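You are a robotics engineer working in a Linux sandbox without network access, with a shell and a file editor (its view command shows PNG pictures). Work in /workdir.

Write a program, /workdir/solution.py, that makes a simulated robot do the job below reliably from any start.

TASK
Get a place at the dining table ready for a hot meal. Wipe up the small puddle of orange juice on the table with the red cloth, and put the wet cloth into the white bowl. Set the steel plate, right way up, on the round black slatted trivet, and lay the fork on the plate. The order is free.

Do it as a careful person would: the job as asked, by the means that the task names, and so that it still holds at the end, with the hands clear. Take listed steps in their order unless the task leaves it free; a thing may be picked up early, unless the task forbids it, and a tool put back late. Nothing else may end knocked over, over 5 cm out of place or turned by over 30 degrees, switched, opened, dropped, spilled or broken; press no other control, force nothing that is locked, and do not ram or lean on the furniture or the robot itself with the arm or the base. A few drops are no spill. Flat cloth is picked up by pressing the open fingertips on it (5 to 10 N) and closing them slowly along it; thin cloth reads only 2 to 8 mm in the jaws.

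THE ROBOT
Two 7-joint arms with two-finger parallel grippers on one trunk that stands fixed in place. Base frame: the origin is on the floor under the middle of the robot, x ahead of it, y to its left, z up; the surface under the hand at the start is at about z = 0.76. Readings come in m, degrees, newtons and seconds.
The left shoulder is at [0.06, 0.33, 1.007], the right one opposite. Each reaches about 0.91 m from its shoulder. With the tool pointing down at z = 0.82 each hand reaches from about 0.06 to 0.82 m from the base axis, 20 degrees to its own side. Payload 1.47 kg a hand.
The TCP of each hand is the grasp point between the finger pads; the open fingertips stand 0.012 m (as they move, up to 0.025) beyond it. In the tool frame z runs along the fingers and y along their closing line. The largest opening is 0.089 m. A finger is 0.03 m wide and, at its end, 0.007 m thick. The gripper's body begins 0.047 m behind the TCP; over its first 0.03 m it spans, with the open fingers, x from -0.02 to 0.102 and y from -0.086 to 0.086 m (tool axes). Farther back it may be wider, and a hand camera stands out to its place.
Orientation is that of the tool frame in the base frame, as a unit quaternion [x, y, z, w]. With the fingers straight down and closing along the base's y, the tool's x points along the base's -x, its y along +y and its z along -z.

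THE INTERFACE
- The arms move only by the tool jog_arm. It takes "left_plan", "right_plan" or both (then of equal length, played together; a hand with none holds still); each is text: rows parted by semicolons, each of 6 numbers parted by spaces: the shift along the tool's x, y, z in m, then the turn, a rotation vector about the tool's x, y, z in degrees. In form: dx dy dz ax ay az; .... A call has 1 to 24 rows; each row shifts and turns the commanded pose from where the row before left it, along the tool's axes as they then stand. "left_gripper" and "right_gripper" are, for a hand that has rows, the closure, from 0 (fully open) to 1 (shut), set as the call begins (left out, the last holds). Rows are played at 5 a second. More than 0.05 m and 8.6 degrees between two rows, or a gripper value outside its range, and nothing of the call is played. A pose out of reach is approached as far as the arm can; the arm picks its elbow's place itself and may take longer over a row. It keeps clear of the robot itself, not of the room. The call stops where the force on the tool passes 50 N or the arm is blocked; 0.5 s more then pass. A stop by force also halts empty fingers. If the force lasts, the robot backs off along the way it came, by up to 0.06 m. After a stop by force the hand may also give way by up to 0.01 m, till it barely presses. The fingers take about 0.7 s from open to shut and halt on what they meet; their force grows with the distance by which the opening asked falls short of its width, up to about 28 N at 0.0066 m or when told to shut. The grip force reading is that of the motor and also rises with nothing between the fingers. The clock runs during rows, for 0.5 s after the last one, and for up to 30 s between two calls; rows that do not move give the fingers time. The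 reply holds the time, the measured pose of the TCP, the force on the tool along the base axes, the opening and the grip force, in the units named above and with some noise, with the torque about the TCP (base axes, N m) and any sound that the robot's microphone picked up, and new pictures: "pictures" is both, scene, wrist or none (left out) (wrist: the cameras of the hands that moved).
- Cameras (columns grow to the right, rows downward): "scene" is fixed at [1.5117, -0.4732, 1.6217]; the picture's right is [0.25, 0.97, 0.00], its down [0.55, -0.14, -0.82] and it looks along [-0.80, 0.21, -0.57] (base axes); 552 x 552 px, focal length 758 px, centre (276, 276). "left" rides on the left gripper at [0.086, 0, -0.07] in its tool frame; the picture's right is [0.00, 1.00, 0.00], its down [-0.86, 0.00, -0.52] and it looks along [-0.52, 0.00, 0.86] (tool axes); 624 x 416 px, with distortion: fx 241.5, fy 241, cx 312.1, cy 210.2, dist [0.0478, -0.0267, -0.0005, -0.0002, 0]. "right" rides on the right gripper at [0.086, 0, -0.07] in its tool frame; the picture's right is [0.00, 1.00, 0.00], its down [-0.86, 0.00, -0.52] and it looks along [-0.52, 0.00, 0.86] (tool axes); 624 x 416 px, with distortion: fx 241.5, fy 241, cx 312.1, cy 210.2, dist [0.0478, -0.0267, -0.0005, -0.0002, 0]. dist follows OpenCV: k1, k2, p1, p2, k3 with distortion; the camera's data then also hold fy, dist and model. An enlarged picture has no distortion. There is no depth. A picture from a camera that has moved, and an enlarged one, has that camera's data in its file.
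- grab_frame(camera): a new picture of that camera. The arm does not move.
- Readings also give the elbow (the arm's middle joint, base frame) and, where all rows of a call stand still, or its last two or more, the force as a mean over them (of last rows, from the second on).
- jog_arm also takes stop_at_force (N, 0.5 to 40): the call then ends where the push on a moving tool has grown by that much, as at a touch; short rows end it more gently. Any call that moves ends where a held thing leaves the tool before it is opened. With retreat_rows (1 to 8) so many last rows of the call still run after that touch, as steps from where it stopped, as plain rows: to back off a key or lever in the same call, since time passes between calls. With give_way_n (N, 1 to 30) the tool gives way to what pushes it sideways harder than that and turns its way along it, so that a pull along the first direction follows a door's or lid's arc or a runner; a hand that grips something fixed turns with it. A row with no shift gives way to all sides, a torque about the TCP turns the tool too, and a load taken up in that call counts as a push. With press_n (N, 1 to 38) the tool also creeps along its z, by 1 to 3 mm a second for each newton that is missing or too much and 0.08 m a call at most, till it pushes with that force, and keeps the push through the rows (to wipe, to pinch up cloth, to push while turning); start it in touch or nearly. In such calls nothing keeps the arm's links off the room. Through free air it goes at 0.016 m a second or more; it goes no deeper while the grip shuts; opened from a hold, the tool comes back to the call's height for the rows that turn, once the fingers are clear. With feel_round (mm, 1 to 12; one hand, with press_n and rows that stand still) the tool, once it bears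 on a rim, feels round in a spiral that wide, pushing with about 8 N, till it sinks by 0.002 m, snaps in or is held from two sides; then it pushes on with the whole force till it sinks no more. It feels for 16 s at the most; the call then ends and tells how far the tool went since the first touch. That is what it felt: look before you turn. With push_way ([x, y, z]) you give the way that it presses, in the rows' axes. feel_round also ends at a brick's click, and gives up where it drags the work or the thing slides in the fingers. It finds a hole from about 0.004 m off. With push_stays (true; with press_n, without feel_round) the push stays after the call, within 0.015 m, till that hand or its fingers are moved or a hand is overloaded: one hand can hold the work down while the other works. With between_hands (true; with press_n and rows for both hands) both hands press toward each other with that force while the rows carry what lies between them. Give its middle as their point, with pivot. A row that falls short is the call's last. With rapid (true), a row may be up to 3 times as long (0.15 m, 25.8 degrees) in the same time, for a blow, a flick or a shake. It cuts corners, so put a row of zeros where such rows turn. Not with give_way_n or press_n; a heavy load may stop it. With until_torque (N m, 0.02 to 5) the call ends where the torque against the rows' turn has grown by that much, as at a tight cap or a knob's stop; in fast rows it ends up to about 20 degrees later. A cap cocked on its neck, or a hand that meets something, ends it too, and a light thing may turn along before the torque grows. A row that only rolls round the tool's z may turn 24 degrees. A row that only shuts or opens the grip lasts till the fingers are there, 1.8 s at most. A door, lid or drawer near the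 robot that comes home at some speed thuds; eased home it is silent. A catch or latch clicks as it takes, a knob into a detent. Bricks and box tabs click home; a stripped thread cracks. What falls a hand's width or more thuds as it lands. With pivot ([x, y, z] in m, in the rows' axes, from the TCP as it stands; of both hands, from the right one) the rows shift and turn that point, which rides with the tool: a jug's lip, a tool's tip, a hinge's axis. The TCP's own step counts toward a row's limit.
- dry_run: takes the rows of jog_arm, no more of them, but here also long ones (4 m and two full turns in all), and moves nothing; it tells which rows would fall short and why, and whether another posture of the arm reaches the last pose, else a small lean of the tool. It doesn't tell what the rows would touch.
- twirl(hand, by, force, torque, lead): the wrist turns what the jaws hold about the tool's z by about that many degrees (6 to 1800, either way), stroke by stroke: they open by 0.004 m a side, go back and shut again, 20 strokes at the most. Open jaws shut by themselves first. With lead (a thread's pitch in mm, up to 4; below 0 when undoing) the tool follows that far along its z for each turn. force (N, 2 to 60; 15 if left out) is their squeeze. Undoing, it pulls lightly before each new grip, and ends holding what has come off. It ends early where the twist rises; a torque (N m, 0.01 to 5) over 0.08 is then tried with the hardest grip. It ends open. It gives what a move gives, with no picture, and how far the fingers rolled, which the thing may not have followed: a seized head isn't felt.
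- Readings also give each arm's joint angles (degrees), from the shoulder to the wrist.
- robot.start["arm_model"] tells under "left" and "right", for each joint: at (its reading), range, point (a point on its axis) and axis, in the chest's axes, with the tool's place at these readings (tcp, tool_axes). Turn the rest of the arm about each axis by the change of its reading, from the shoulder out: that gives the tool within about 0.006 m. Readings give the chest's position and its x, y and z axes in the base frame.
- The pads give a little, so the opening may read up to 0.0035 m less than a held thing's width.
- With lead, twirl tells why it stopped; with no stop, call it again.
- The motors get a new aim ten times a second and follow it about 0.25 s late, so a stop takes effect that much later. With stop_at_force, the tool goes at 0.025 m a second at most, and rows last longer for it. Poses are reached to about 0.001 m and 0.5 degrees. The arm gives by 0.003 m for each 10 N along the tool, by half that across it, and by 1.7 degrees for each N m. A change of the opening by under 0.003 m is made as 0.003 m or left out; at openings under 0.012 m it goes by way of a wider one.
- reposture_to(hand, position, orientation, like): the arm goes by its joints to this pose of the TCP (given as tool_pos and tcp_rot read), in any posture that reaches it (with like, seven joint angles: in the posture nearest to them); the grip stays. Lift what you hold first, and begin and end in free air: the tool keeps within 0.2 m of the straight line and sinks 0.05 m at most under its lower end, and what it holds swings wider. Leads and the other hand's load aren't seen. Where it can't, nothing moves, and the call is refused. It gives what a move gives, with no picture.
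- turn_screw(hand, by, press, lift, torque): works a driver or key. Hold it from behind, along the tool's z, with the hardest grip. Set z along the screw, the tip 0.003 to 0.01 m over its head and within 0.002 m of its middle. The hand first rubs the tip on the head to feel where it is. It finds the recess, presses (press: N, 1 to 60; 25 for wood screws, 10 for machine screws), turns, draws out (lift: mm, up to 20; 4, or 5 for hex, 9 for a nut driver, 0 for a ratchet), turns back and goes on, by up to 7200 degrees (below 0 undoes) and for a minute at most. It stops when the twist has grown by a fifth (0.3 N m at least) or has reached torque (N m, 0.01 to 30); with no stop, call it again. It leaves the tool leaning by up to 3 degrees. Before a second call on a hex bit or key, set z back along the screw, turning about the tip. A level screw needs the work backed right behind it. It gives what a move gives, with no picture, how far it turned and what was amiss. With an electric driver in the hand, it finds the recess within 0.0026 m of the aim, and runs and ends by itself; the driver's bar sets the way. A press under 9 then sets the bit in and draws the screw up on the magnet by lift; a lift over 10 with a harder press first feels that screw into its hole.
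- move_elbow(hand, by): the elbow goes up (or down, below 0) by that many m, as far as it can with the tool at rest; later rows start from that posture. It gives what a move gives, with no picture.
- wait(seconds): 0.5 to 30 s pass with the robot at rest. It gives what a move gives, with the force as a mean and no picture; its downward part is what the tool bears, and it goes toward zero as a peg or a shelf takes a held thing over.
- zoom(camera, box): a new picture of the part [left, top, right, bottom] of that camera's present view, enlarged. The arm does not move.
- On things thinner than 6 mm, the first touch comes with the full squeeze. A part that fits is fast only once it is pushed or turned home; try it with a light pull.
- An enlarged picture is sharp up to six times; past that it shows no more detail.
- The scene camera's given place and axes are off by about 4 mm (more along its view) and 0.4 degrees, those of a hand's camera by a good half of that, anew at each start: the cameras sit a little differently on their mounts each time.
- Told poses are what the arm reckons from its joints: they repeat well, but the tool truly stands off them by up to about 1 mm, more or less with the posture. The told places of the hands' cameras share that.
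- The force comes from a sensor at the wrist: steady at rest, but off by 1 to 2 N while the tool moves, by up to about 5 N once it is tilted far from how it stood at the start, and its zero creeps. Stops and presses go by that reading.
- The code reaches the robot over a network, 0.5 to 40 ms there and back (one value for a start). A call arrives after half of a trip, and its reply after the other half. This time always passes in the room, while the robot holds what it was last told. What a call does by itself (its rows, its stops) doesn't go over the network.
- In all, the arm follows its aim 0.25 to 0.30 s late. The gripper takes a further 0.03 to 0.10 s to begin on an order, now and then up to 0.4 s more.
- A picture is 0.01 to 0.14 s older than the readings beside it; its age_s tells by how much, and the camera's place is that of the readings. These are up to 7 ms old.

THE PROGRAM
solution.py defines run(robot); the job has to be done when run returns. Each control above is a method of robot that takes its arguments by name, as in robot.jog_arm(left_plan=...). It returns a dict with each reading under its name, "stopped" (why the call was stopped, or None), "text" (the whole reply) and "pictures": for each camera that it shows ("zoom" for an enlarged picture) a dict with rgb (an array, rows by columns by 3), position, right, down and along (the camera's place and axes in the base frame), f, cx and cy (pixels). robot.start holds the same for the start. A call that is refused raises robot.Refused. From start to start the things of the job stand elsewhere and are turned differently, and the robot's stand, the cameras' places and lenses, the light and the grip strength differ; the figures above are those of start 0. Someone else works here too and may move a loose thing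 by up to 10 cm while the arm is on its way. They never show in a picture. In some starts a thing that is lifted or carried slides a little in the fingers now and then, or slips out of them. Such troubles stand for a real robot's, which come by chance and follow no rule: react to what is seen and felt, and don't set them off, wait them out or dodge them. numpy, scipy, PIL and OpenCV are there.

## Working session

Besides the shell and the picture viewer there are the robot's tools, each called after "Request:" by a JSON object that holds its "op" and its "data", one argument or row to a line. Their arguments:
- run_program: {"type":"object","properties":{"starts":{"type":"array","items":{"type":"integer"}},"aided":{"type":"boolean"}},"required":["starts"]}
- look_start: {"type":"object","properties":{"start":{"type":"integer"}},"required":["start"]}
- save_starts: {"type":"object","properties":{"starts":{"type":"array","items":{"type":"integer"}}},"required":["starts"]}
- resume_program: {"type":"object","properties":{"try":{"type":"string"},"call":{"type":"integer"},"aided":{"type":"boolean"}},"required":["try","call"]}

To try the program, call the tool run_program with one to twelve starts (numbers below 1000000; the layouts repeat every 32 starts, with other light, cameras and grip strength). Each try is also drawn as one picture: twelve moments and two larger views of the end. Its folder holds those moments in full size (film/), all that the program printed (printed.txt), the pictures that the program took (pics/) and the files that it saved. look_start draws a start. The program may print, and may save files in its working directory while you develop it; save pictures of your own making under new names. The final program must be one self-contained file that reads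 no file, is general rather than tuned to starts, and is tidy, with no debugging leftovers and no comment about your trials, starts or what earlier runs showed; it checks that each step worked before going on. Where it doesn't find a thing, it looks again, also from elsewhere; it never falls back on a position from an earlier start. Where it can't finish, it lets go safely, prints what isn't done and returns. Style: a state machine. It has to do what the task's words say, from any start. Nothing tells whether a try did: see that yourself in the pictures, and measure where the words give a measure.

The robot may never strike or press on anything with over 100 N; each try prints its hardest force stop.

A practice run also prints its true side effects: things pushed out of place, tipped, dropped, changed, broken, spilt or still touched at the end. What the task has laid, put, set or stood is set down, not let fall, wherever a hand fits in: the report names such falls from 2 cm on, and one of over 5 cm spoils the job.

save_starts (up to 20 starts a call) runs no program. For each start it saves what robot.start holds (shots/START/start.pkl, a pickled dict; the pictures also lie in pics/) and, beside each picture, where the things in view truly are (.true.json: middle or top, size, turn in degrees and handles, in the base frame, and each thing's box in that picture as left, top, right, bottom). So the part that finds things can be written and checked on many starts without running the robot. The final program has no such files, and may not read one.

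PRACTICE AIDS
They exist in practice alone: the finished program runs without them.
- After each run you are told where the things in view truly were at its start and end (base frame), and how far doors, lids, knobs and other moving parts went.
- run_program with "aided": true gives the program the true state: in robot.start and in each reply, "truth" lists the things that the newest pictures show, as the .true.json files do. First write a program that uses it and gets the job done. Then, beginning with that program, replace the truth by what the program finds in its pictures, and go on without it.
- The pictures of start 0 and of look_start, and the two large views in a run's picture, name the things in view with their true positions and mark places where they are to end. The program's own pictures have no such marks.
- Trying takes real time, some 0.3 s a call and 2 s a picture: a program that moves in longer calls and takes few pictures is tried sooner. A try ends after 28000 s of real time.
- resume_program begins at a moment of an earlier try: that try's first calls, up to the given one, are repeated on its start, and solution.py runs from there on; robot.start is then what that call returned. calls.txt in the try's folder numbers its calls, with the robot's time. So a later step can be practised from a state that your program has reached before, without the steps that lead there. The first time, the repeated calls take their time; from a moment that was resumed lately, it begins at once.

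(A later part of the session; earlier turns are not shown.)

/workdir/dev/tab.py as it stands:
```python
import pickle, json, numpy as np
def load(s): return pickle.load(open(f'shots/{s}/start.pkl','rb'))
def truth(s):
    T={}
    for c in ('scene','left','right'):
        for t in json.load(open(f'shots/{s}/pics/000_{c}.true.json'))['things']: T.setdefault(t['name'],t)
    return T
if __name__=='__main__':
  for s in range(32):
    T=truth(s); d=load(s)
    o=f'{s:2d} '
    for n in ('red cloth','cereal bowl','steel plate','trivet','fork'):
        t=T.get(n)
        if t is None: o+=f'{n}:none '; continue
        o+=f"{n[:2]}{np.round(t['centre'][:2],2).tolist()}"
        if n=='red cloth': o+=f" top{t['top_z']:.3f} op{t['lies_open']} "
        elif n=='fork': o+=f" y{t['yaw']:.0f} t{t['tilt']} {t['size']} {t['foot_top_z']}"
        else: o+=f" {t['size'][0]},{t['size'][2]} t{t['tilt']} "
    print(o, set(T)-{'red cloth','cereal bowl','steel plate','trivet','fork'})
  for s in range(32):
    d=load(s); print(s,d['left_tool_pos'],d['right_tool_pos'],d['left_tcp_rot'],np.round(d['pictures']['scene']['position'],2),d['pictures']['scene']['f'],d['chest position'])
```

```bash
cd /workdir; cat > dev/sheet2.py <<'E'
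import pickle, numpy as np, cv2, sys
from PIL import Image
def load(s): return pickle.load(open(f'shots/{s}/start.pkl','rb'))
S=[1,7,15,28]
Image.fromarray(np.vstack([np.hstack([load(s)['pictures'][c]['rgb'] for c in ('right','left')]) for s in S])).save('dev/w.png')
E
python3 dev/sheet2.py; python3 - <<'E'
import sys; sys.path.insert(0,'dev')
from tab import *
for s in (1,4,5,23):
    for n,t in truth(s).items(): print(s,t)
E
```

```text
1 {'name': 'red cloth', 'centre': [0.908, -0.151, 0.773], 'corners': [[0.997, -0.063, 0.765], [0.857, -0.02, 0.763], [0.851, -0.242, 0.783], [0.886, -0.275, 0.772]], 'top_z': 0.802, 'own_corners': [[0.857, -0.02, 0.763], [0.831, -0.169, 0.766], [0.851, -0.242, 0.783], [0.966, -0.049, 0.781]], 'lies_open': 0.51, 'box': [70, 314, 158, 415]}
1 {'name': 'cereal bowl', 'centre': [0.65, -0.29, 0.794], 'size': [0.15, 0.148, 0.068], 'yaw': -90.0, 'tilt': 0, 'foot_top_z': [0.76, 0.828], 'box': [178, 243, 244, 296]}
1 {'name': 'steel plate', 'centre': [0.405, -0.147, 0.774], 'size': [0.23, 0.23, 0.027], 'yaw': 127.0, 'tilt': 0, 'foot_top_z': [0.76, 0.787], 'box': [285, 256, 386, 329]}
1 {'name': 'trivet', 'centre': [0.37, 0.17, 0.769], 'size': [0.18, 0.18, 0.018], 'yaw': -90.0, 'tilt': 0, 'foot_top_z': [0.76, 0.778], 'box': [379, 362, 478, 448]}
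1 {'name': 'fork', 'centre': [0.653, 0.099, 0.771], 'size': [0.195, 0.025, 0.022], 'yaw': 170.0, 'tilt': 0, 'foot_top_z': [0.76, 0.782], 'handles': [[0.68, 0.094, 0.767]], 'box': [222, 405, 327, 439]}
4 {'name': 'red cloth', 'centre': [0.908, -0.151, 0.773], 'corners': [[0.997, -0.063, 0.765], [0.857, -0.02, 0.763], [0.851, -0.243, 0.783], [0.886, -0.276, 0.772]], 'top_z': 0.802, 'own_corners': [[0.857, -0.02, 0.763], [0.831, -0.169, 0.766], [0.851, -0.243, 0.783], [0.966, -0.049, 0.781]], 'lies_open': 0.51, 'box': [62, 438, 220, 552]}
4 {'name': 'cereal bowl', 'centre': [0.65, -0.29, 0.794], 'size': [0.15, 0.148, 0.068], 'yaw': -90.0, 'tilt': 0, 'foot_top_z': [0.76, 0.828], 'box': [85, 273, 175, 354]}
4 {'name': 'steel plate', 'centre': [0.388, -0.158, 0.774], 'size': [0.23, 0.23, 0.027], 'yaw': -5.0, 'tilt': 0, 'foot_top_z': [0.76, 0.787], 'box': [207, 193, 327, 288]}
4 {'name': 'trivet', 'centre': [0.37, 0.17, 0.769], 'size': [0.18, 0.18, 0.018], 'yaw': -90.0, 'tilt': 0, 'foot_top_z': [0.76, 0.778], 'box': [385, 253, 486, 340]}
4 {'name': 'fork', 'centre': [0.594, 0.058, 0.771], 'size': [0.195, 0.025, 0.022], 'yaw': 178.0, 'tilt': 0, 'foot_top_z': [0.76, 0.782], 'handles': [[0.621, 0.057, 0.767]], 'box': [306, 324, 361, 428]}
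4 {'name': 'lid', 'centre': [0.749, 0.274, 0.771], 'size': [0.022, 0.022, 0.018], 'yaw': -44.0, 'tilt': 89, 'foot_top_z': [0.755, 0.787], 'box': [424, 512, 444, 531]}
5 {'name': 'red cloth', 'centre': [0.677, -0.536, 0.773], 'corners': [[0.802, -0.537, 0.765], [0.733, -0.408, 0.763], [0.572, -0.561, 0.783], [0.574, -0.609, 0.772]], 'top_z': 0.802, 'own_corners': [[0.733, -0.408, 0.763], [0.609, -0.495, 0.766], [0.572, -0.561, 0.783], [0.79, -0.505, 0.781]], 'lies_open': 0.51, 'box': [30, 241, 132, 318]}
5 {'name': 'cereal bowl', 'centre': [0.396, -0.452, 0.794], 'size': [0.15, 0.148, 0.068], 'yaw': -135.0, 'tilt': 0, 'foot_top_z': [0.76, 0.828], 'box': [189, 209, 257, 260]}
5 {'name': 'steel plate', 'centre': [0.347, -0.12, 0.774], 'size': [0.23, 0.23, 0.027], 'yaw': -135.0, 'tilt': 0, 'foot_top_z': [0.76, 0.787], 'box': [280, 273, 402, 351]}
5 {'name': 'trivet', 'centre': [0.523, 0.071, 0.769], 'size': [0.18, 0.18, 0.018], 'yaw': -135.0, 'tilt': 0, 'foot_top_z': [0.76, 0.778], 'box': [277, 378, 398, 480]}
5 {'name': 'fork', 'centre': [0.526, -0.16, 0.771], 'size': [0.195, 0.025, 0.022], 'yaw': -139.0, 'tilt': 0, 'foot_top_z': [0.76, 0.782], 'handles': [[0.547, -0.142, 0.767]], 'box': [232, 303, 268, 384]}
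5 {'name': 'spoon', 'centre': [0.531, -0.708, 0.768], 'size': [0.188, 0.04, 0.017], 'yaw': 45.0, 'tilt': 0, 'foot_top_z': [0.759, 0.777], 'box': [104, 205, 139, 241]}
23 {'name': 'red cloth', 'centre': [0.908, -0.201, 0.773], 'corners': [[0.996, -0.113, 0.765], [0.857, -0.07, 0.763], [0.851, -0.293, 0.783], [0.886, -0.326, 0.772]], 'top_z': 0.802, 'own_corners': [[0.857, -0.07, 0.763], [0.831, -0.219, 0.766], [0.851, -0.293, 0.783], [0.966, -0.099, 0.781]], 'lies_open': 0.51, 'box': [76, 357, 173, 478]}
23 {'name': 'cereal bowl', 'centre': [0.65, -0.34, 0.794], 'size': [0.15, 0.148, 0.068], 'yaw': -90.0, 'tilt': 0, 'foot_top_z': [0.76, 0.828], 'box': [153, 257, 223, 316]}
23 {'name': 'steel plate', 'centre': [0.402, -0.21, 0.774], 'size': [0.23, 0.23, 0.027], 'yaw': 71.0, 'tilt': 0, 'foot_top_z': [0.76, 0.787], 'box': [263, 242, 362, 317]}
23 {'name': 'trivet', 'centre': [0.37, 0.12, 0.769], 'size': [0.18, 0.18, 0.018], 'yaw': -90.0, 'tilt': 0, 'foot_top_z': [0.76, 0.778], 'box': [386, 334, 479, 414]}
23 {'name': 'fork', 'centre': [0.602, -0.003, 0.771], 'size': [0.195, 0.025, 0.022], 'yaw': -111.0, 'tilt': 0, 'foot_top_z': [0.76, 0.782], 'handles': [[0.612, 0.022, 0.767]], 'box': [284, 349, 323, 442]}
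23 {'name': 'lid', 'centre': [0.749, 0.224, 0.771], 'size': [0.022, 0.022, 0.018], 'yaw': -44.0, 'tilt': 89, 'foot_top_z': [0.755, 0.787], 'box': [319, 540, 333, 552]}
23 {'name': 'toothpick tube', 'centre': [0.763, 0.239, 0.771], 'size': [0.021, 0.021, 0.05], 'yaw': -44.0, 'tilt': 89, 'foot_top_z': [0.756, 0.786]}
```

View /workdir/dev/w.png

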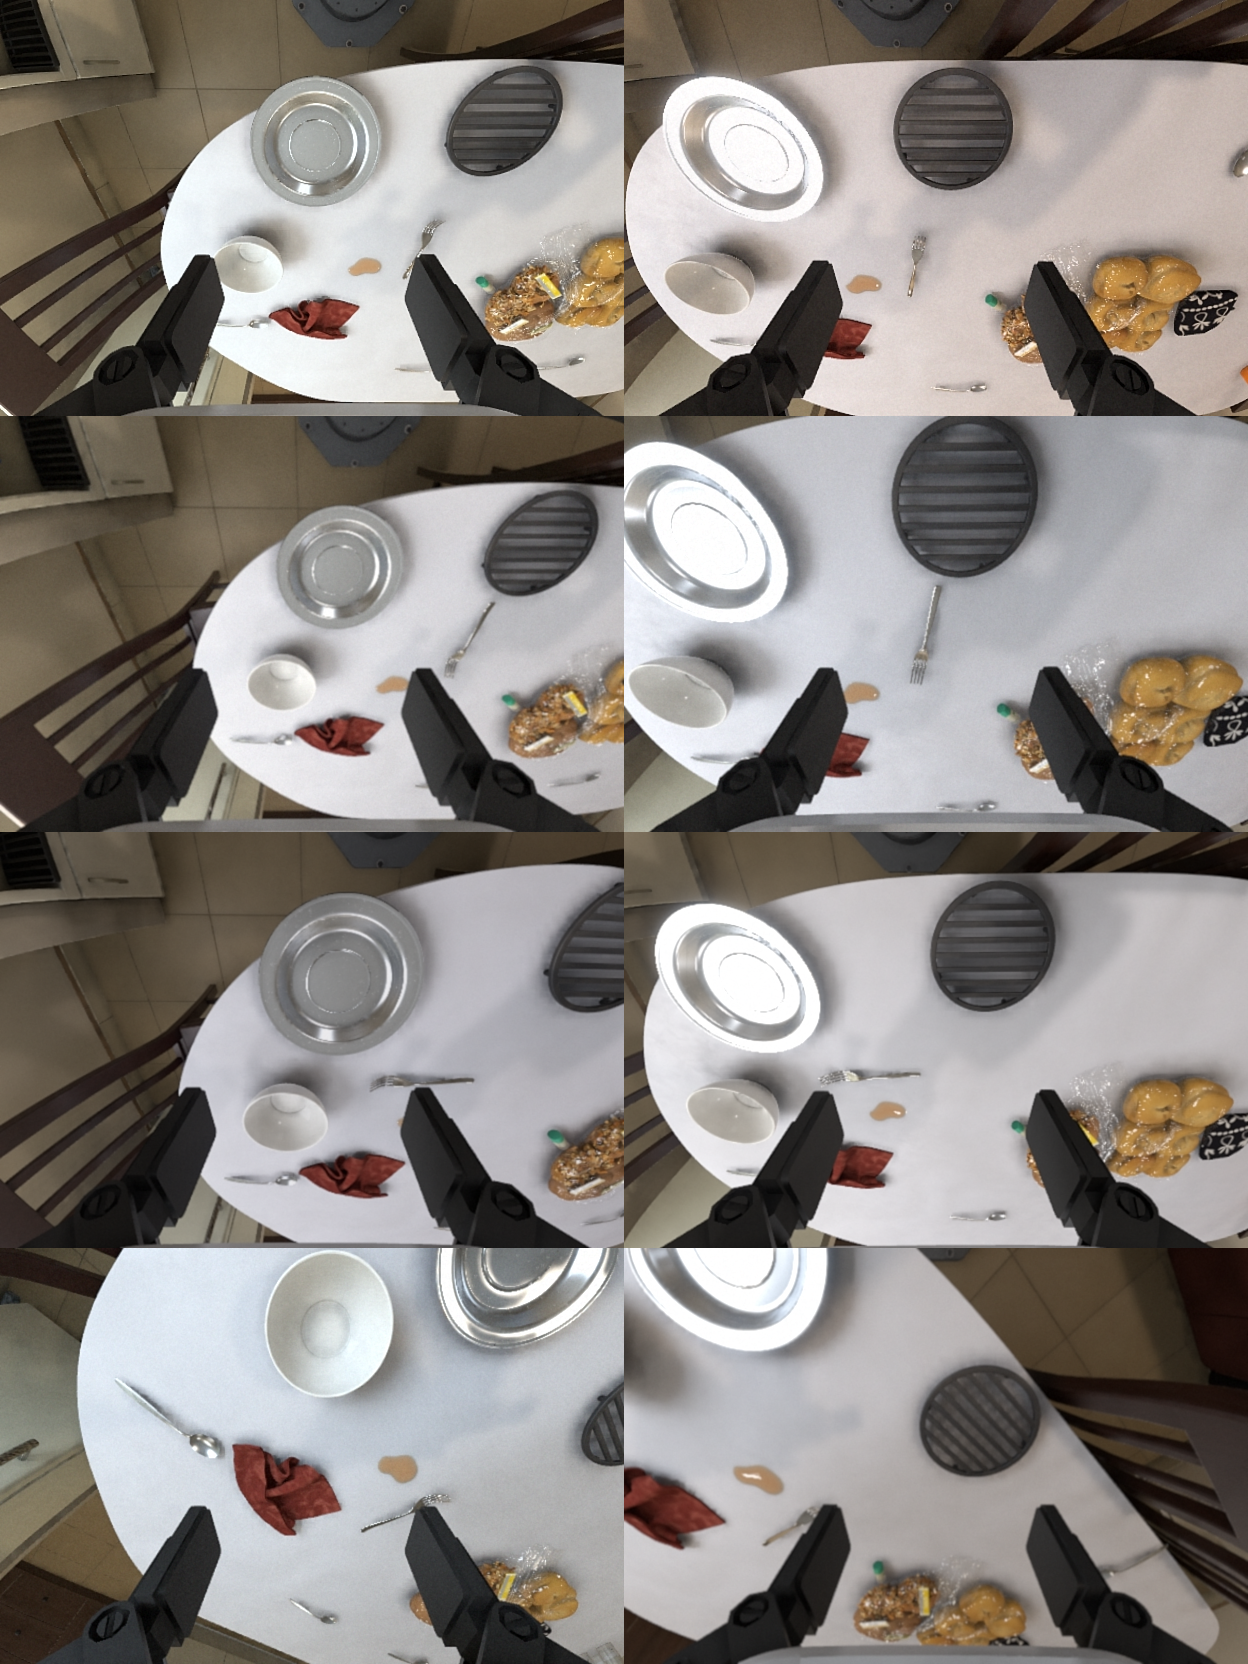

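```bash
cd /workdir; cat > dev/geo.py <<'E'
import numpy as np, cv2
def project(pic, P):
    P=np.asarray(P,float); d=P-np.asarray(pic['position'])
    z=d@np.asarray(pic['along']); z=np.where(z>1e-3,z,np.nan)
    x=d@np.asarray(pic['right'])/z; y=d@np.asarray(pic['down'])/z
    if pic.get('dist') is not None:
        k1,k2,p1,p2,k3=pic['dist']; r2=x*x+y*y
        r2=np.where(r2<2.9,r2,np.nan)
        g=1+r2*(k1+r2*(k2+r2*k3))
        x,y=x*g+2*p1*x*y+p2*(r2+2*x*x), y*g+p1*(r2+2*y*y)+2*p2*x*y
    return np.stack([pic['cx']+pic['f']*x, pic['cy']+pic.get('fy',pic['f'])*y],-1)
def ortho(pic,z,x0,x1,y0,y1,res):
    X,Y=np.meshgrid(np.arange(x0,x1,res),np.arange(y0,y1,res),indexing='ij')
    uv=np.nan_to_num(project(pic,np.stack([X,Y,np.full_like(X,z)],-1)),nan=-1e4).astype(np.float32)-0.5
    return cv2.remap(pic['rgb'],uv[...,0],uv[...,1],cv2.INTER_LINEAR)
E
python3 - <<'E'
import sys; sys.path.insert(0,'dev')
from tab import *; from geo import *
from PIL import Image
rows=[]
for s in (7,0):
    d=load(s); r=[]
    for c in ('scene','right','left'):
        o=ortho(d['pictures'][c],0.76,0.1,1.2,-0.8,0.6,0.0025).copy()
        for x in np.arange(0.2,1.2,0.2): cv2.putText(o,f'{x:.1f}',(0,int((x-0.1)/0.0025)+4),0,0.4,(0,255,0)); o[int((x-0.1)/0.0025),::6]=(0,255,0)
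        for y in np.arange(-0.6,0.6,0.2): cv2.putText(o,f'{y:.1f}',(int((y+0.8)/0.0025)-10,10),0,0.4,(0,255,0)); o[::6,int((y+0.8)/0.0025)]=(0,255,0)
        r.append(o)
    rows.append(np.hstack(r))
Image.fromarray(np.vstack(rows)).save('dev/o.png')
E
```

```text
(no output)
```

View /workdir/dev/o.png

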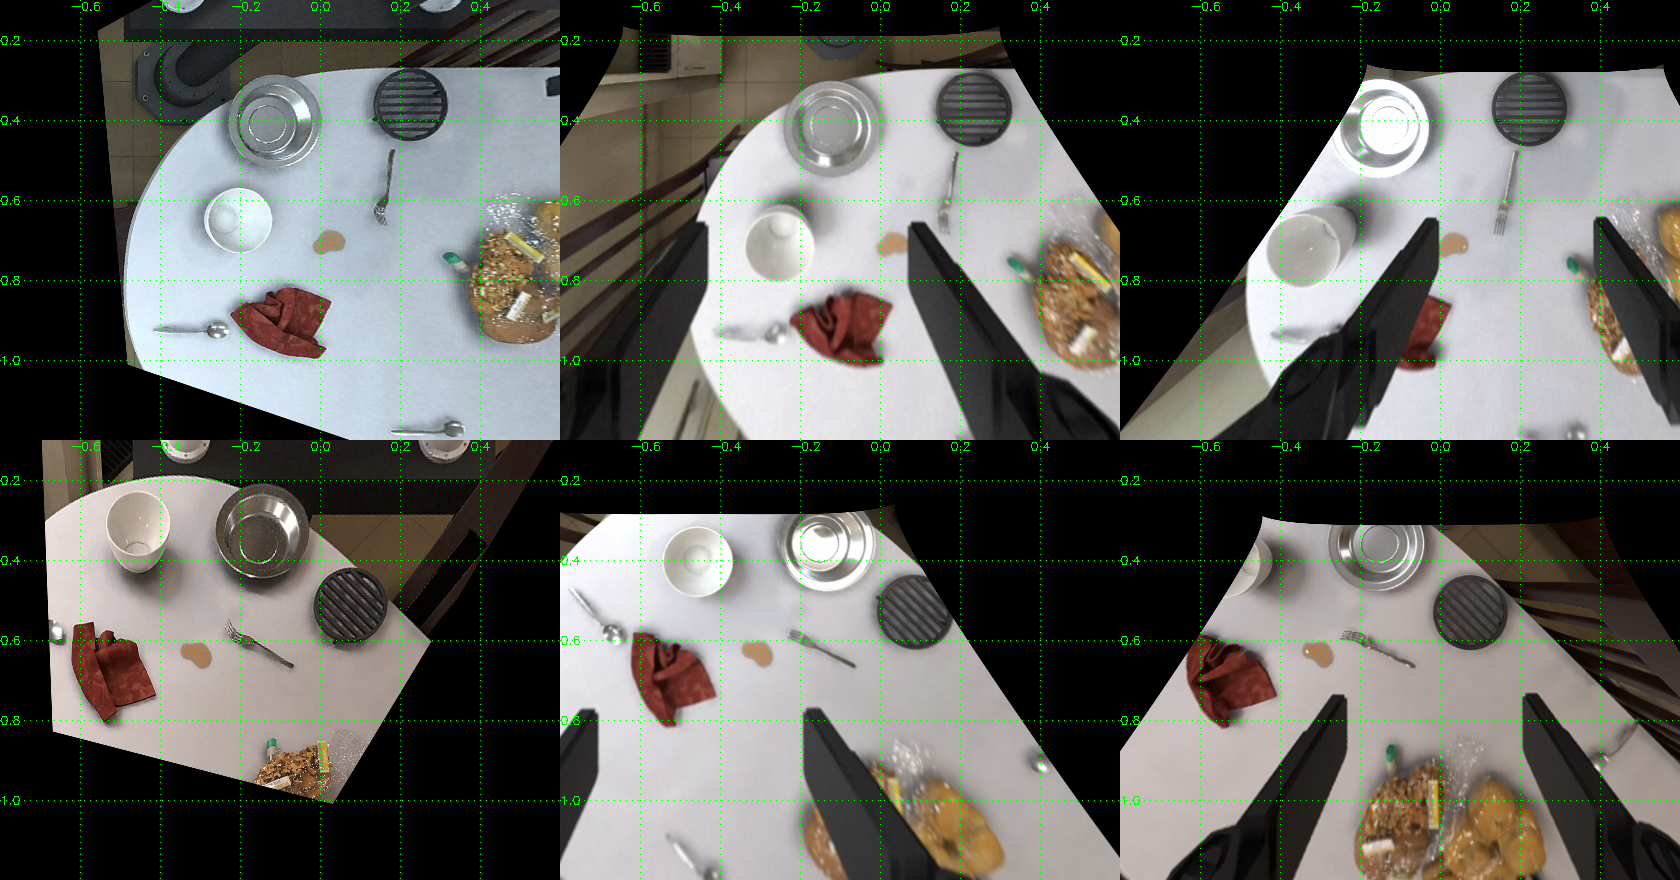

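```bash
cd /workdir; cat > dev/lib0.py <<'E'
import pickle
import numpy as np, cv2
from scipy.spatial.transform import Rotation as Rot, Slerp
UP=np.array([0,0,1.0])
def unit(v):
    v=np.asarray(v,float); return v/np.linalg.norm(v)
def frame(z,x):
    z=unit(z); x=np.asarray(x,float); x=unit(x-z*(x@z)); return np.column_stack([x,np.cross(z,x),z])
def hdir(deg): return np.array([np.cos(np.radians(deg)),np.sin(np.radians(deg)),0.0])
class Bot:
    def __init__(s,robot):
        s.r=robot; s.last=robot.start; s.st={}; s.upd(robot.start); s.n=0
    def upd(s,rep):
        s.last=rep; s.st.update({k:v for k,v in rep.items() if k!='pictures'}); return rep
    def pose(s,h): return np.array(s.st[h+'_tool_pos']),Rot.from_quat(s.st[h+'_tcp_rot']).as_matrix()
    def show(s,h,tag=''):
        t=s.st; print(tag,'t',t['time'],h,t[h+'_tool_pos'],t[h+'_tcp_rot'],'F',t[h+'_ft_force'],'T',t[h+'_ft_torque'],'w',t[h+'_gripper_width'],t[h+'_finger_force'],'q',t[h+'_joint angles'],'stop',s.last.get('stopped'))
    def rows(s,h,wps,step=0.04,ang=8.0):
        p,R=s.pose(h); out=[]
        for (p1,R1) in wps:
            p1=p if p1 is None else np.asarray(p1,float); R1=R if R1 is None else R1
            rv=Rot.from_matrix(R.T@R1).as_rotvec()
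            n=max(1,int(np.ceil(max(np.linalg.norm(p1-p)/step,np.degrees(np.linalg.norm(rv))/ang))))
            dR=Rot.from_rotvec(rv/n).as_matrix(); d=(p1-p)/n
            for i in range(n):
                out.append(np.r_[R.T@d,np.degrees(rv/n)]); R=R@dR
            p=p1
        return out
    def play(s,h,rows,grip=None,**kw):
        for i in range(0,len(rows),24):
            a={h+'_plan':'; '.join(' '.join(f'{v:.5f}' for v in r) for r in rows[i:i+24])}
            if grip is not None: a[h+'_gripper']=grip
            k=dict(kw)
            if i+24<len(rows): k.pop('pictures',None)
            rep=s.upd(s.r.jog_arm(**a,**k))
            if rep['stopped']: break
        return rep
    def move(s,h,p=None,R=None,grip=None,step=0.04,ang=8.0,**kw):
        return s.play(h,s.rows(h,[(p,R)],step,ang),grip,**kw)
    def path(s,h,wps,grip=None,step=0.04,ang=8.0,**kw):
        return s.play(h,s.rows(h,wps,step,ang),grip,**kw)
    def hold(s,h,n=1,grip=None,**kw): return s.play(h,[np.zeros(6)]*n,grip,**kw)
    def grab(s,cam):
        rep=s.r.grab_frame(camera=cam); s.truth=rep.get('truth'); return rep['pictures'][cam]
E
cat dev/lib0.py > solution.py; cat >> solution.py <<'E'
def run(robot):
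    b=Bot(robot)
    import os; print(os.getcwd(), os.listdir('.'))
    print(robot.start.keys()); 
    T={t['name']:t for t in (robot.start['truth'] if isinstance(robot.start['truth'],list) else robot.start['truth']['things'])}
    print(T)
    c=np.array(T['steel plate']['centre'])
    h='right'
    R=frame([0,0,-1],[-1,0,0])
    r=b.move(h,[c[0]+0.02,c[1],0.92],R,pictures='wrist'); b.show(h); print(r['text'])
    r=robot.dry_run(right_plan='-0.3 0 0 0 0 0; -0.3 0 0 0 0 0'); print({k:v for k,v in r.items()})
    # side view of the plate
    R=frame([0,np.sin(np.radians(50)),-np.cos(np.radians(50))],[0,0,1])
    r=b.move(h,[c[0],c[1]-0.16,0.90],R,pictures='both'); b.show(h)
    r=b.move(h,[c[0],c[1]-0.16,0.82],R,pictures='wrist'); b.show(h)
    r=robot.zoom(camera='right',box=[200,50,424,250]); print(r['text'],{k:(v if k!='rgb' else v.shape) for k,v in r['pictures']['zoom'].items()})
    r=robot.zoom(camera='scene',box=[270,230,400,360]); print(r['text'],{k:(v if k!='rgb' else v.shape) for k,v in r['pictures']['zoom'].items()})
    r=b.move(h,[c[0],c[1]-0.16,0.95],R); b.show(h)
    # touch heights with closed fingers
    R=frame([0,0,-1],[0,1,0])
    b.move(h,[c[0]+0.16,c[1]+0.05,0.9],R,grip=1); b.show(h)
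    b.move(h,[c[0]+0.16,c[1]+0.05,0.80],R); b.show(h)
    r=b.move(h,[c[0]+0.16,c[1]+0.05,0.76],R,step=0.003,stop_at_force=3); b.show(h,'table'); print(r['text'])
    b.hold(h,3); b.show(h,'hold')
    b.play(h,[np.array([0,0,-0.02,0,0,0])]); b.show(h,'up20')
    b.hold(h,1,grip=0); b.show(h,'open')
    r=b.move(h,[c[0]+0.16,c[1]+0.05,0.76],R,step=0.003,stop_at_force=3); b.show(h,'table open')
    b.move(h,[c[0]+0.16,c[1]+0.05,0.9],R); b.show(h)
E
```

```text
(no output)
```

Request:
{"op": "run_program", "data": {
  "starts": [1],
  "aided": true
}}

```text
start 1: the program ran to its end; ended at 19 s after 15 calls; force stops 0; side effects: none; picture: runs/003_start1/film.png
truly, at the start (base frame, m): red cloth middle [0.908, -0.151, 0.773], its own corners [[0.857, -0.02, 0.763], [0.831, -0.169, 0.766], [0.851, -0.242, 0.783], [0.966, -0.049, 0.781]], 51% lying open; cereal bowl middle [0.65, -0.29, 0.794], turned -90.0 degrees; steel plate middle [0.405, -0.147, 0.774], turned 127.0 degrees; trivet middle [0.37, 0.17, 0.769], turned -90.0 degrees; fork middle [0.653, 0.099, 0.771], turned 170.0 degrees
truly, at the end (base frame, m): red cloth middle [0.908, -0.151, 0.773], its own corners [[0.857, -0.02, 0.763], [0.831, -0.169, 0.766], [0.851, -0.242, 0.783], [0.966, -0.049, 0.781]], 51% lying open; cereal bowl middle [0.65, -0.29, 0.794], turned -90.0 degrees; steel plate middle [0.405, -0.147, 0.774], turned 126.0 degrees; trivet middle [0.37, 0.17, 0.769], turned -90.0 degrees; fork middle [0.653, 0.099, 0.771], turned 170.0 degrees; lid middle [0.749, 0.274, 0.771], turned -44.0 degrees
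.8002] [0.705, 0.709, 0.001, -0.001] F [0.2, 0.1, -0.1] T [0.01, 0.0, 0.01] w 0.0 20.2 q [53.0, 32.9, -31.6, 106.5, 23.0, 47.0, -80.8] stop None
table t 12.4 right [0.5651, -0.0972, 0.7842] [0.708, 0.706, 0.0, 0.0] F [0.1, -0.1, 0.6] T [0.0, 0.05, 0.01] w 0.0 19.8 q [52.1, 34.6, -30.4, 106.7, 24.0, 45.2, -80.9] stop stopped in row 8 (right hand): the force on the tool changed by as much as was asked; the commanded pose now lies on the row's line, as far along as the tool got
time: 12.4
left_tool_pos: [0.3633, 0.1446, 1.0805]
left_tcp_rot: [0.001, 1.0, 0.002, -0.001]
left_ft_force: [0.0, 0.0, -0.1]
left_ft_torque: [-0.01, 0.0, 0.0]
left_gripper_width: 0.0887
left_finger_force: 0.1
left_joint angles: [53.5, -25.0, -17.2, 121.2, -7.3, 83.0, -141.3]
left_elbow: [0.026, 0.4021, 1.294]
right_tool_pos: [0.5651, -0.0972, 0.7842]
right_tcp_rot: [0.708, 0.706, 0.0, 0.0]
right_ft_force: [0.1, -0.1, 0.6]
right_ft_torque: [0.0, 0.05, 0.01]
right_gripper_width: 0.0
right_finger_force: 19.8
right_joint angles: [52.1, 34.6, -30.4, 106.7, 24.0, 45.2, -80.9]
right_elbow: [0.206, -0.1862, 1.223]
right joints allow a turn about the tool's z of: [280.0, -140.0]
chest position: [0.0001, 0.0, 1.0071]
chest axes: [[1.0, 0.0, 0.0], [0.0, 1.0, 0.0], [0.0, 0.0, 1.0]]
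stopped in row 8 (right hand): the force on the tool changed by as much as was asked; the commanded pose now lies on the row's line, as far along as the tool got
hold t 13.6 right [0.5651, -0.0971, 0.7842] [0.708, 0.707, 0.001, -0.001] F [0.1, 0.2, 0.2] T [-0.04, 0.02, 0.01] w 0.0 20.1 q [52.1, 34.6, -30.4, 106.7, 24.0, 45.1, -81.0] stop None
up20 t 14.3 right [0.5644, -0.0964, 0.8043] [0.708, 0.707, 0.001, -0.001] F [0.1, 0.3, 0.2] T [-0.01, 0.01, 0.01] w 0.0 20.2 q [52.8, 32.2, -31.3, 106.6, 22.3, 47.2, -79.9] stop None
open t 15.7 right [0.5644, -0.0967, 0.8044] [0.708, 0.707, 0.001, -0.001] F [0.2, 0.2, -0.4] T [-0.03, 0.01, 0.01] w 0.0887 0.1 q [52.8, 32.2, -31.3, 106.6, 22.2, 47.2, -79.8] stop None
table open t 17.4 right [0.565, -0.0975, 0.7912] [0.708, 0.707, 0.0, -0.001] F [0.6, -0.3, 0.5] T [-0.01, 0.1, 0.02] w 0.0887 0.2 q [51.8, 33.6, -30.2, 106.7, 23.0, 45.9, -80.4] stop stopped in row 6 (right hand): the force on the tool changed by as much as was asked; the commanded pose now lies on the row's line, as far along as the tool got
 t 18.6 right [0.5635, -0.0958, 0.8993] [0.707, 0.707, 0.001, 0.003] F [0.2, 0.8, 0.0] T [-0.09, 0.03, 0.01] w 0.0887 0.0 q [54.2, 23.0, -33.5, 102.6, 14.3, 58.5, -74.6] stop None
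```

```bash
cd /workdir; head -c 5000 runs/003_start1/printed.txt | cut -c1-900; ls runs/003_start1 runs/003_start1/*/; cat runs/003_start1/calls.txt | cut -c1-200
```

```text
/workdir/runs/003_start1 ['.link', 'solution.py', 'printed.txt', 'pics']
dict_keys(['stopped', 'text', 'time', 'left_tool_pos', 'left_tcp_rot', 'left_ft_force', 'left_ft_torque', 'left_gripper_width', 'left_finger_force', 'left_joint angles', 'left_elbow', 'right_tool_pos', 'right_tcp_rot', 'right_ft_force', 'right_ft_torque', 'right_gripper_width', 'right_finger_force', 'right_joint angles', 'right_elbow', 'chest position', 'chest axes', 'truth', 'pictures', 'arm_model'])
{'red cloth': {'name': 'red cloth', 'centre': [0.908, -0.151, 0.773], 'corners': [[0.997, -0.063, 0.765], [0.857, -0.02, 0.763], [0.851, -0.242, 0.783], [0.886, -0.275, 0.772]], 'top_z': 0.802, 'own_corners': [[0.857, -0.02, 0.763], [0.831, -0.169, 0.766], [0.851, -0.242, 0.783], [0.966, -0.049, 0.781]], 'lies_open': 0.51}, 'cereal bowl': {'name': 'cereal bowl', 'centre': [0.65, -0.29, 0.794], 'size': [0.15, 0.148, 0.068], 'yaw': -90.0, 'tilt': 0, 'foot_top_z': [0.76, 0.828]}, 'steel plate': {'name': 'steel plate', 'centre': [0.405, -0.147, 0.774], 'size': [0.23, 0.23, 0.027], 'yaw': 127.0, 'tilt': 0, 'foot_top_z': [0.76, 0.787]}, 'trivet': {'name': 'trivet', 'centre': [0.37, 0.17, 0.769], 'size': [0.18, 0.18, 0.018], 'yaw': -90.0, 'tilt': 0, 'foot_top_z': [0.76, 0.778]}, 'fork': {'name': 'fork', 'centre': [0.653, 0.099, 0.771], 'size': [0.195, 0.025, 0.022], 'yaw': 170.0, 'tilt': 0, 'fo
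 t 1.8 right [0.425, -0.1474, 0.9195] [0.0, 1.0, -0.002, -0.002] F [-0.1, 0.6, -0.2] T [-0.09, -0.01, 0.0] w 0.0887 0.0 q [63.1, -10.0, -35.4, 133.9, -7.2, 54.8, -147.8] stop None
time: 1.8
left_tool_pos: [0.3632, 0.1445, 1.0806]
left_tcp_rot: [0.001, 1.0, 0.002, -0.001]
left_ft_force: [0.1, -0.4, 0.2]
left_ft_torque: [0.06, 0.02, 0.0]
left_gripper_width: 0.0887
left_finger_force: 0.0
left_joint angles: [53.6, -25.0, -17.2, 121.2, -7.4, 83.0, -141.3]
left_elbow: [0.026, 0.402, 1.2941]
right_tool_pos: [0.425, -0.1474, 0.9195]
right_tcp_rot: [0.0, 1.0, -0.002, -0.002]
right_ft_force: [-0.1, 0.6, -0.2]
right_ft_torque: [-0.09, -0.01, 0.0]
right_gripper_width: 0.0887
right_finger_force: 0.0
right_joint angles: [63.1, -10.0, -35.4, 133.9, -7.2, 54.8, -147.8]
right_elbow: [0.0829, -0.3521, 1.3031]
right joints allow a turn about the tool's z of: [330.0, -30.0]
chest position: [0.0001, 0.0, 1.0071]
chest axes: [[1.0, 0.0, 0.0], [0.0, 1.0, 0.0], [0.0, 0.0, 1.0]]
{'stopped': None, 'text': 'right hand would fall short: row 2 (row 2: the arm is stretched; short by 0.285 m and 0.0 degrees; no clear posture reaches the last pose from here)', 'right hand would fall short': 'row 2 (row 2: the arm is stretched; short by 0.285 m and 0.0 degrees; no clear posture reaches the last pose from here)', 'truth': [{'name': 'red cloth', 'centre': [0.908, -0.151, 0.773], 'corners': [[0.997, -0.063, 0.765], [0.857, -0.02, 0.763], [0.851, -0.242, 0.783], [0.886, -0.275, 0.772]], 'top_z': 0.802, 'own_corners': [[0.857, -0.02, 0.763], [0.831, -0.169, 0.766], [0.851, -0.242, 0.783], [0.966, -0.049, 0.781]], 'lies_open': 0.51}, {'name': 'cereal bowl', 'centre': [0.65, -0.29, 0.794], 'size': [0.15, 0.148, 0.068], 'yaw': -90.0, 'tilt': 0, 'foot_top_z': [0.76, 0.828]}, {'name': 'steel plate', 'centre': [0.405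, -0.147, 0.774], 'size': [0.23, 0.23, 0.027], 'yaw': 127.0, 'til
 t 5.0 right [0.4054, -0.3061, 0.8992] [0.639, 0.641, 0.301, -0.299] F [0.2, -0.1, 0.3] T [-0.02, 0.01, 0.03] w 0.0887 0.0 q [47.8, -10.9, -69.6, 142.1, 39.6, 67.8, -134.0] stop None
 t 5.9 right [0.4049, -0.3077, 0.8196] [0.642, 0.638, 0.3, -0.301] F [0.4, 0.5, 0.1] T [-0.07, 0.03, 0.04] w 0.0887 0.0 q [41.2, 20.8, -65.2, 140.3, 63.0, 80.0, -158.0] stop None
2.09 times; it has an f, cx and cy of its own {'position': array([ 0.4063, -0.3067,  0.9304]), 'right': array([ 1.    , -0.0039, -0.005 ]), 'down': array([-0.0052, -0.9451, -0.3269]), 'along': array([-0.0035,  0.3269, -0.9451]), 'f': 505.6, 'cx': 312.0, 'cy': 330.4, 'age_s': 0.043, 'rgb': (414, 624, 3)}
4.25 times; it has an f, cx and cy of its own {'position': array([0.8165, 0.5172, 1.588 ]), 'right': array([-0.9239,  0.3825,  0.    ]), 'down': array([ 0.2691,  0.65  , -0.7107]), 'along': array([-0.2719, -0.6567, -0.7035]), 'f': 2089.3, 'cx': 25.5, 'cy': 195.3, 'age_s': 0.048, 'rgb': (552, 552, 3)}
 t 7.3 right [0.404, -0.306, 0.9508] [0.641, 0.643, 0.298, -0.294] F [0.3, 0.4, -0.3] T [0.01, 0.02, 0.04] w 0.0887 0.0 q [40.7, -22.8, -60.4, 140.9, 30.0, 68.6, -120.8] stop None
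 t 9.2 right [0.5656, -0.096, 0.9004] [0.706, 0.708, -0.001, -0.003] F [0.9, -0.3, 0.5] T [0.02, 0.11, -0.01] w 0.0 20.2 q [57.1, 24.7, -37.6, 101.3, 17.4, 60.1, -77.0] stop None
 t 1
runs/003_start1:
calls.txt
film
film.png
pics
printed.txt
solution.py

runs/003_start1/film/:
00_0s.png
01_0s.png
02_5s.png
03_5s.png
04_5s.png
05_10s.png
06_10s.png
07_16s.png
08_16s.png
09_16s.png
10_19s.png
11_19s.png

runs/003_start1/pics/:
000_left.json
000_left.png
000_right.json
000_right.png
000_scene.json
000_scene.png
001_right.json
001_right.png
003_right.json
003_right.png
003_scene.json
003_scene.png
004_right.json
004_right.png
005_zoom.json
005_zoom.png
006_zoom.json
006_zoom.png
1 1.8 s jog_arm
2 1.8 s dry_run
3 5.0 s jog_arm
4 5.9 s jog_arm
5 5.9 s zoom
6 6.0 s zoom
7 7.3 s jog_arm
8 9.2 s jog_arm
9 10.4 s jog_arm
10 12.4 s jog_arm
11 13.6 s jog_arm
12 14.3 s jog_arm
13 15.7 s jog_arm
14 17.4 s jog_arm
15 18.6 s jog_arm
```

View /workdir/runs/003_start1/film.png

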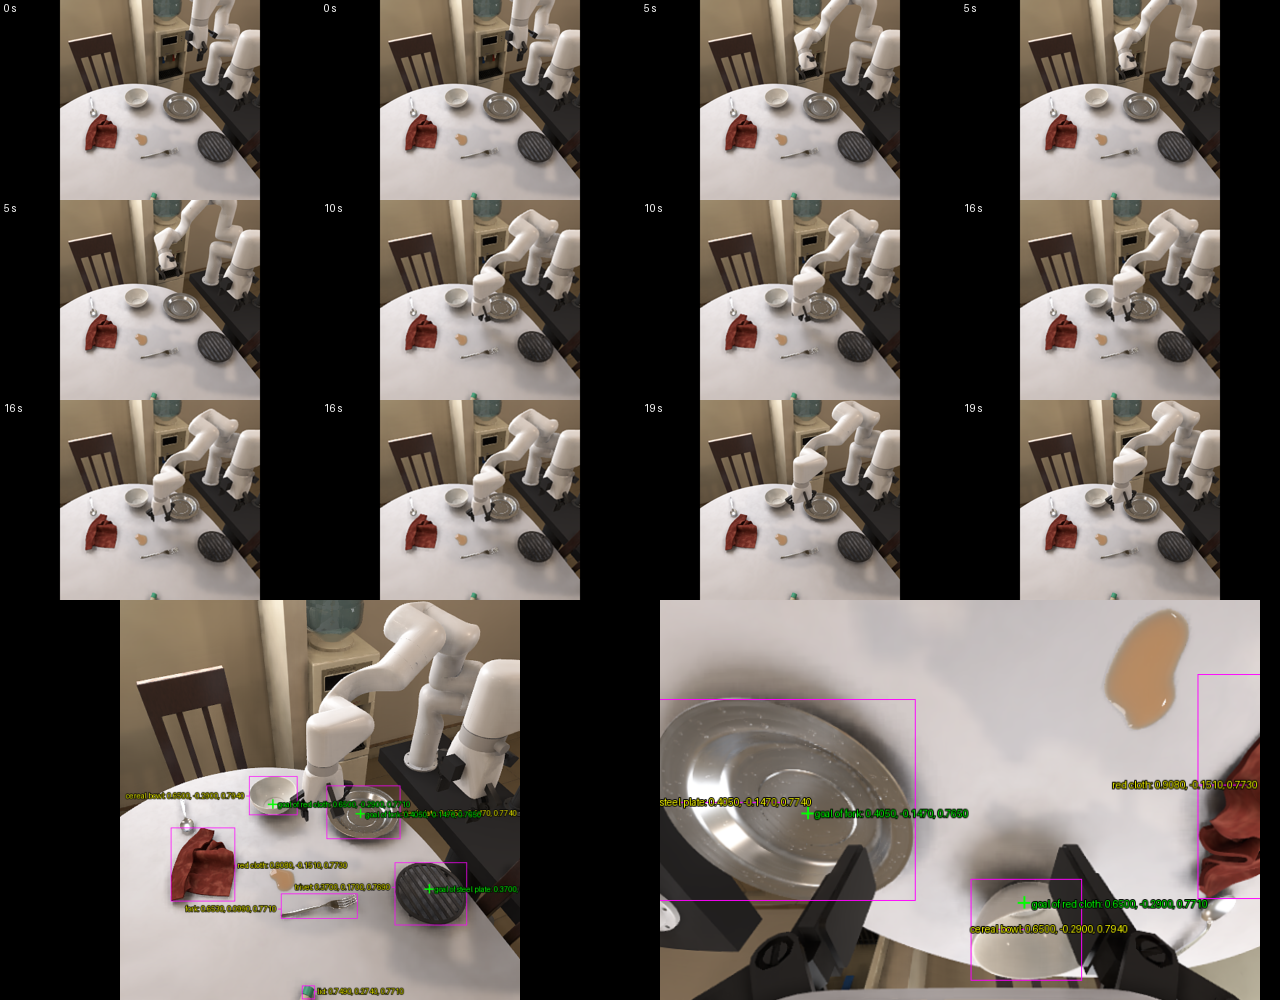

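```bash
cd /workdir; cat > dev/mont.py <<'E'
import sys, numpy as np
from PIL import Image, ImageDraw
def mont(files,out,cols=2,scale=1.0):
    ims=[Image.open(f).convert('RGB') if isinstance(f,str) else Image.fromarray(f) for f in files]
    ims=[i.resize((int(i.width*scale),int(i.height*scale)),Image.LANCZOS) for i in ims]
    W=max(i.width for i in ims); H=max(i.height for i in ims)
    M=Image.new('RGB',(W*cols,H*((len(ims)+cols-1)//cols)))
    for k,i in enumerate(ims):
        if isinstance(files[k],str): ImageDraw.Draw(i).text((2,2),files[k].split('/')[1][:16]+' '+files[k].split('/')[-1][:-4],fill=(0,255,0))
        M.paste(i,(k%cols*W,k//cols*H))
    M.save(out)
if __name__=='__main__':
    mont(sys.argv[3:],'dev/m.png',int(sys.argv[1]),float(sys.argv[2]))
E
P=runs/003_start1/pics; python3 dev/mont.py 2 1 $P/001_right.png $P/004_right.png $P/003_right.png $P/006_zoom.png
```

```text
(no output)
```

View /workdir/dev/m.png

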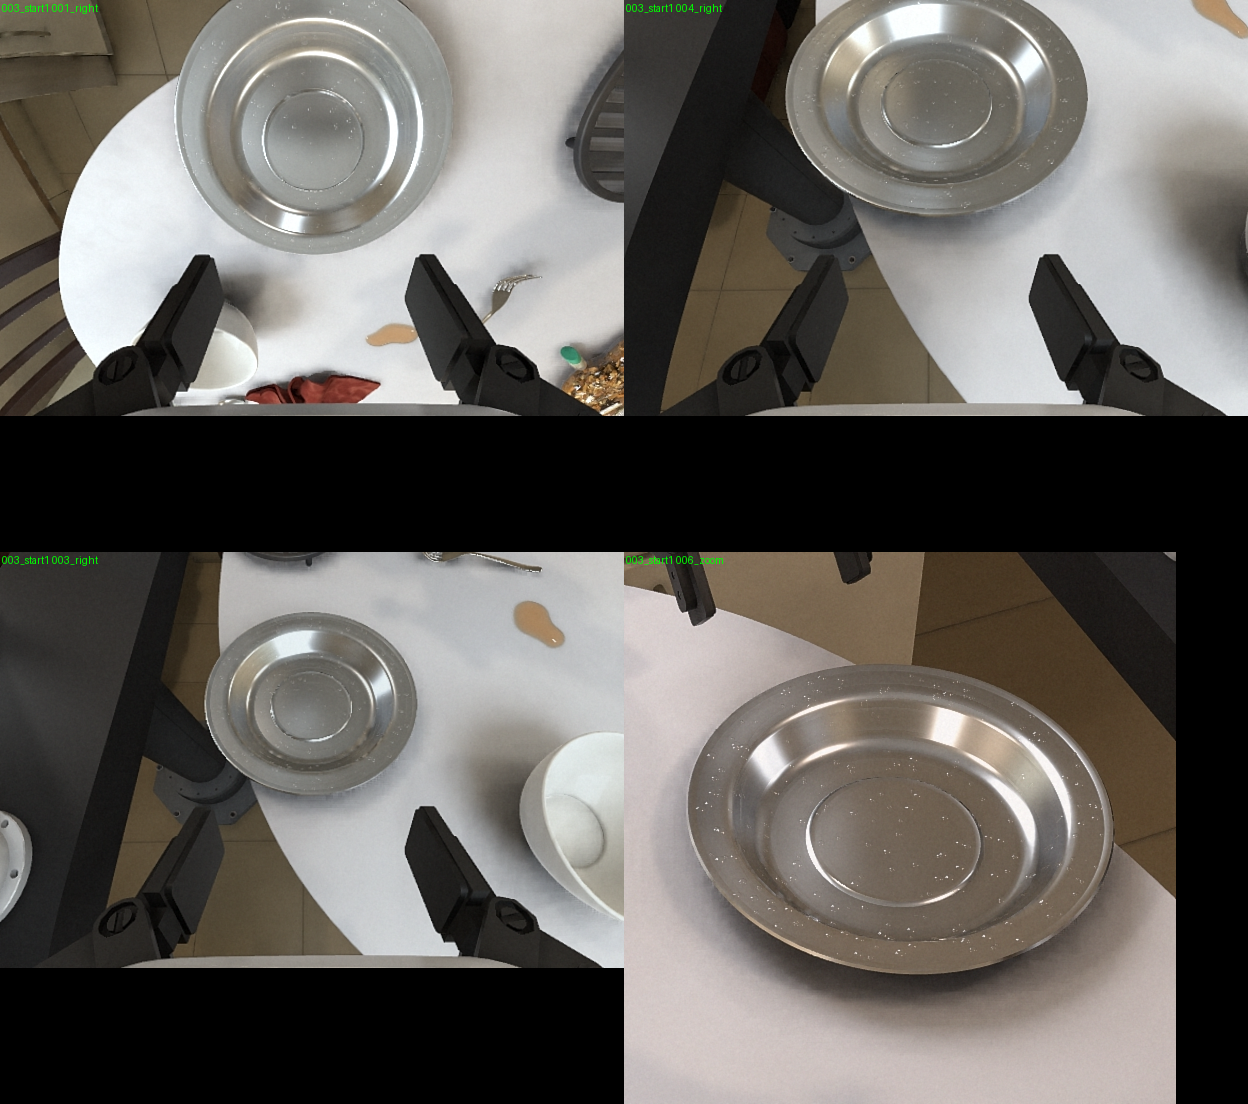

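```bash
cd /workdir; cat dev/lib0.py > solution.py; cat >> solution.py <<'E'
def truth(b,name,cam='scene'):
    b.grab(cam)
    for t in b.truth:
        if t['name']==name: return t
def rimpose(c,az,al,L,w,zB=0.785,clear=0.003):
    o=hdir(az); a=np.radians(al)
    d=-o*np.cos(a)-UP*np.sin(a); n=-o*np.sin(a)+UP*np.cos(a)
    B=np.array([c[0],c[1],zB])+o*0.115
    p=B+d*(L-0.024)+n*(w/2-clear)
    x=np.cross(UP,o)   # camera side
    return p,frame(d,x),d,n,B
def run(robot):
    b=Bot(robot); h='right'
    for (al,L) in [(35,0.027),(28,0.032),(45,0.022)]:
        t=truth(b,'steel plate'); print('PLATE',al,L,t['centre'],t['tilt'],t['foot_top_z'])
        c=np.array(t['centre']); w=0.024
        p,R,d,n,B=rimpose(c,-95,al,L,w,clear=0.002)
        b.move(h,p-d*0.05+UP*0.08,R,grip=1-w/0.0887); b.show(h,'pre')
        b.move(h,p-d*0.045,R); b.show(h,'pre2')
        b.move(h,p,R,step=0.005,stop_at_force=4,pictures='wrist'); b.show(h,'in'); print('aim',p)
        b.hold(h,4,grip=1,pictures='wrist'); b.show(h,'closed')
        t=truth(b,'steel plate'); print('PLATE',t['centre'],t['tilt'],t['foot_top_z'])
        for k in range(3):
            p1,R1=b.pose(h)
            b.move(h,p1+UP*0.025,R1,step=0.008); b.hold(h,2); b.show(h,'up')
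            t=truth(b,'steel plate'); print('PLATE',t['centre'],t['tilt'],t['foot_top_z'])
        b.grab(h)
        b.move(h,p+UP*0.003,R,step=0.008); b.show(h,'down')
        b.hold(h,3,grip=1-w/0.0887); b.show(h,'open')
        b.move(h,p-d*0.045,R,step=0.01); b.move(h,p-d*0.05+UP*0.08,R)
E
```

```text
(no output)
```

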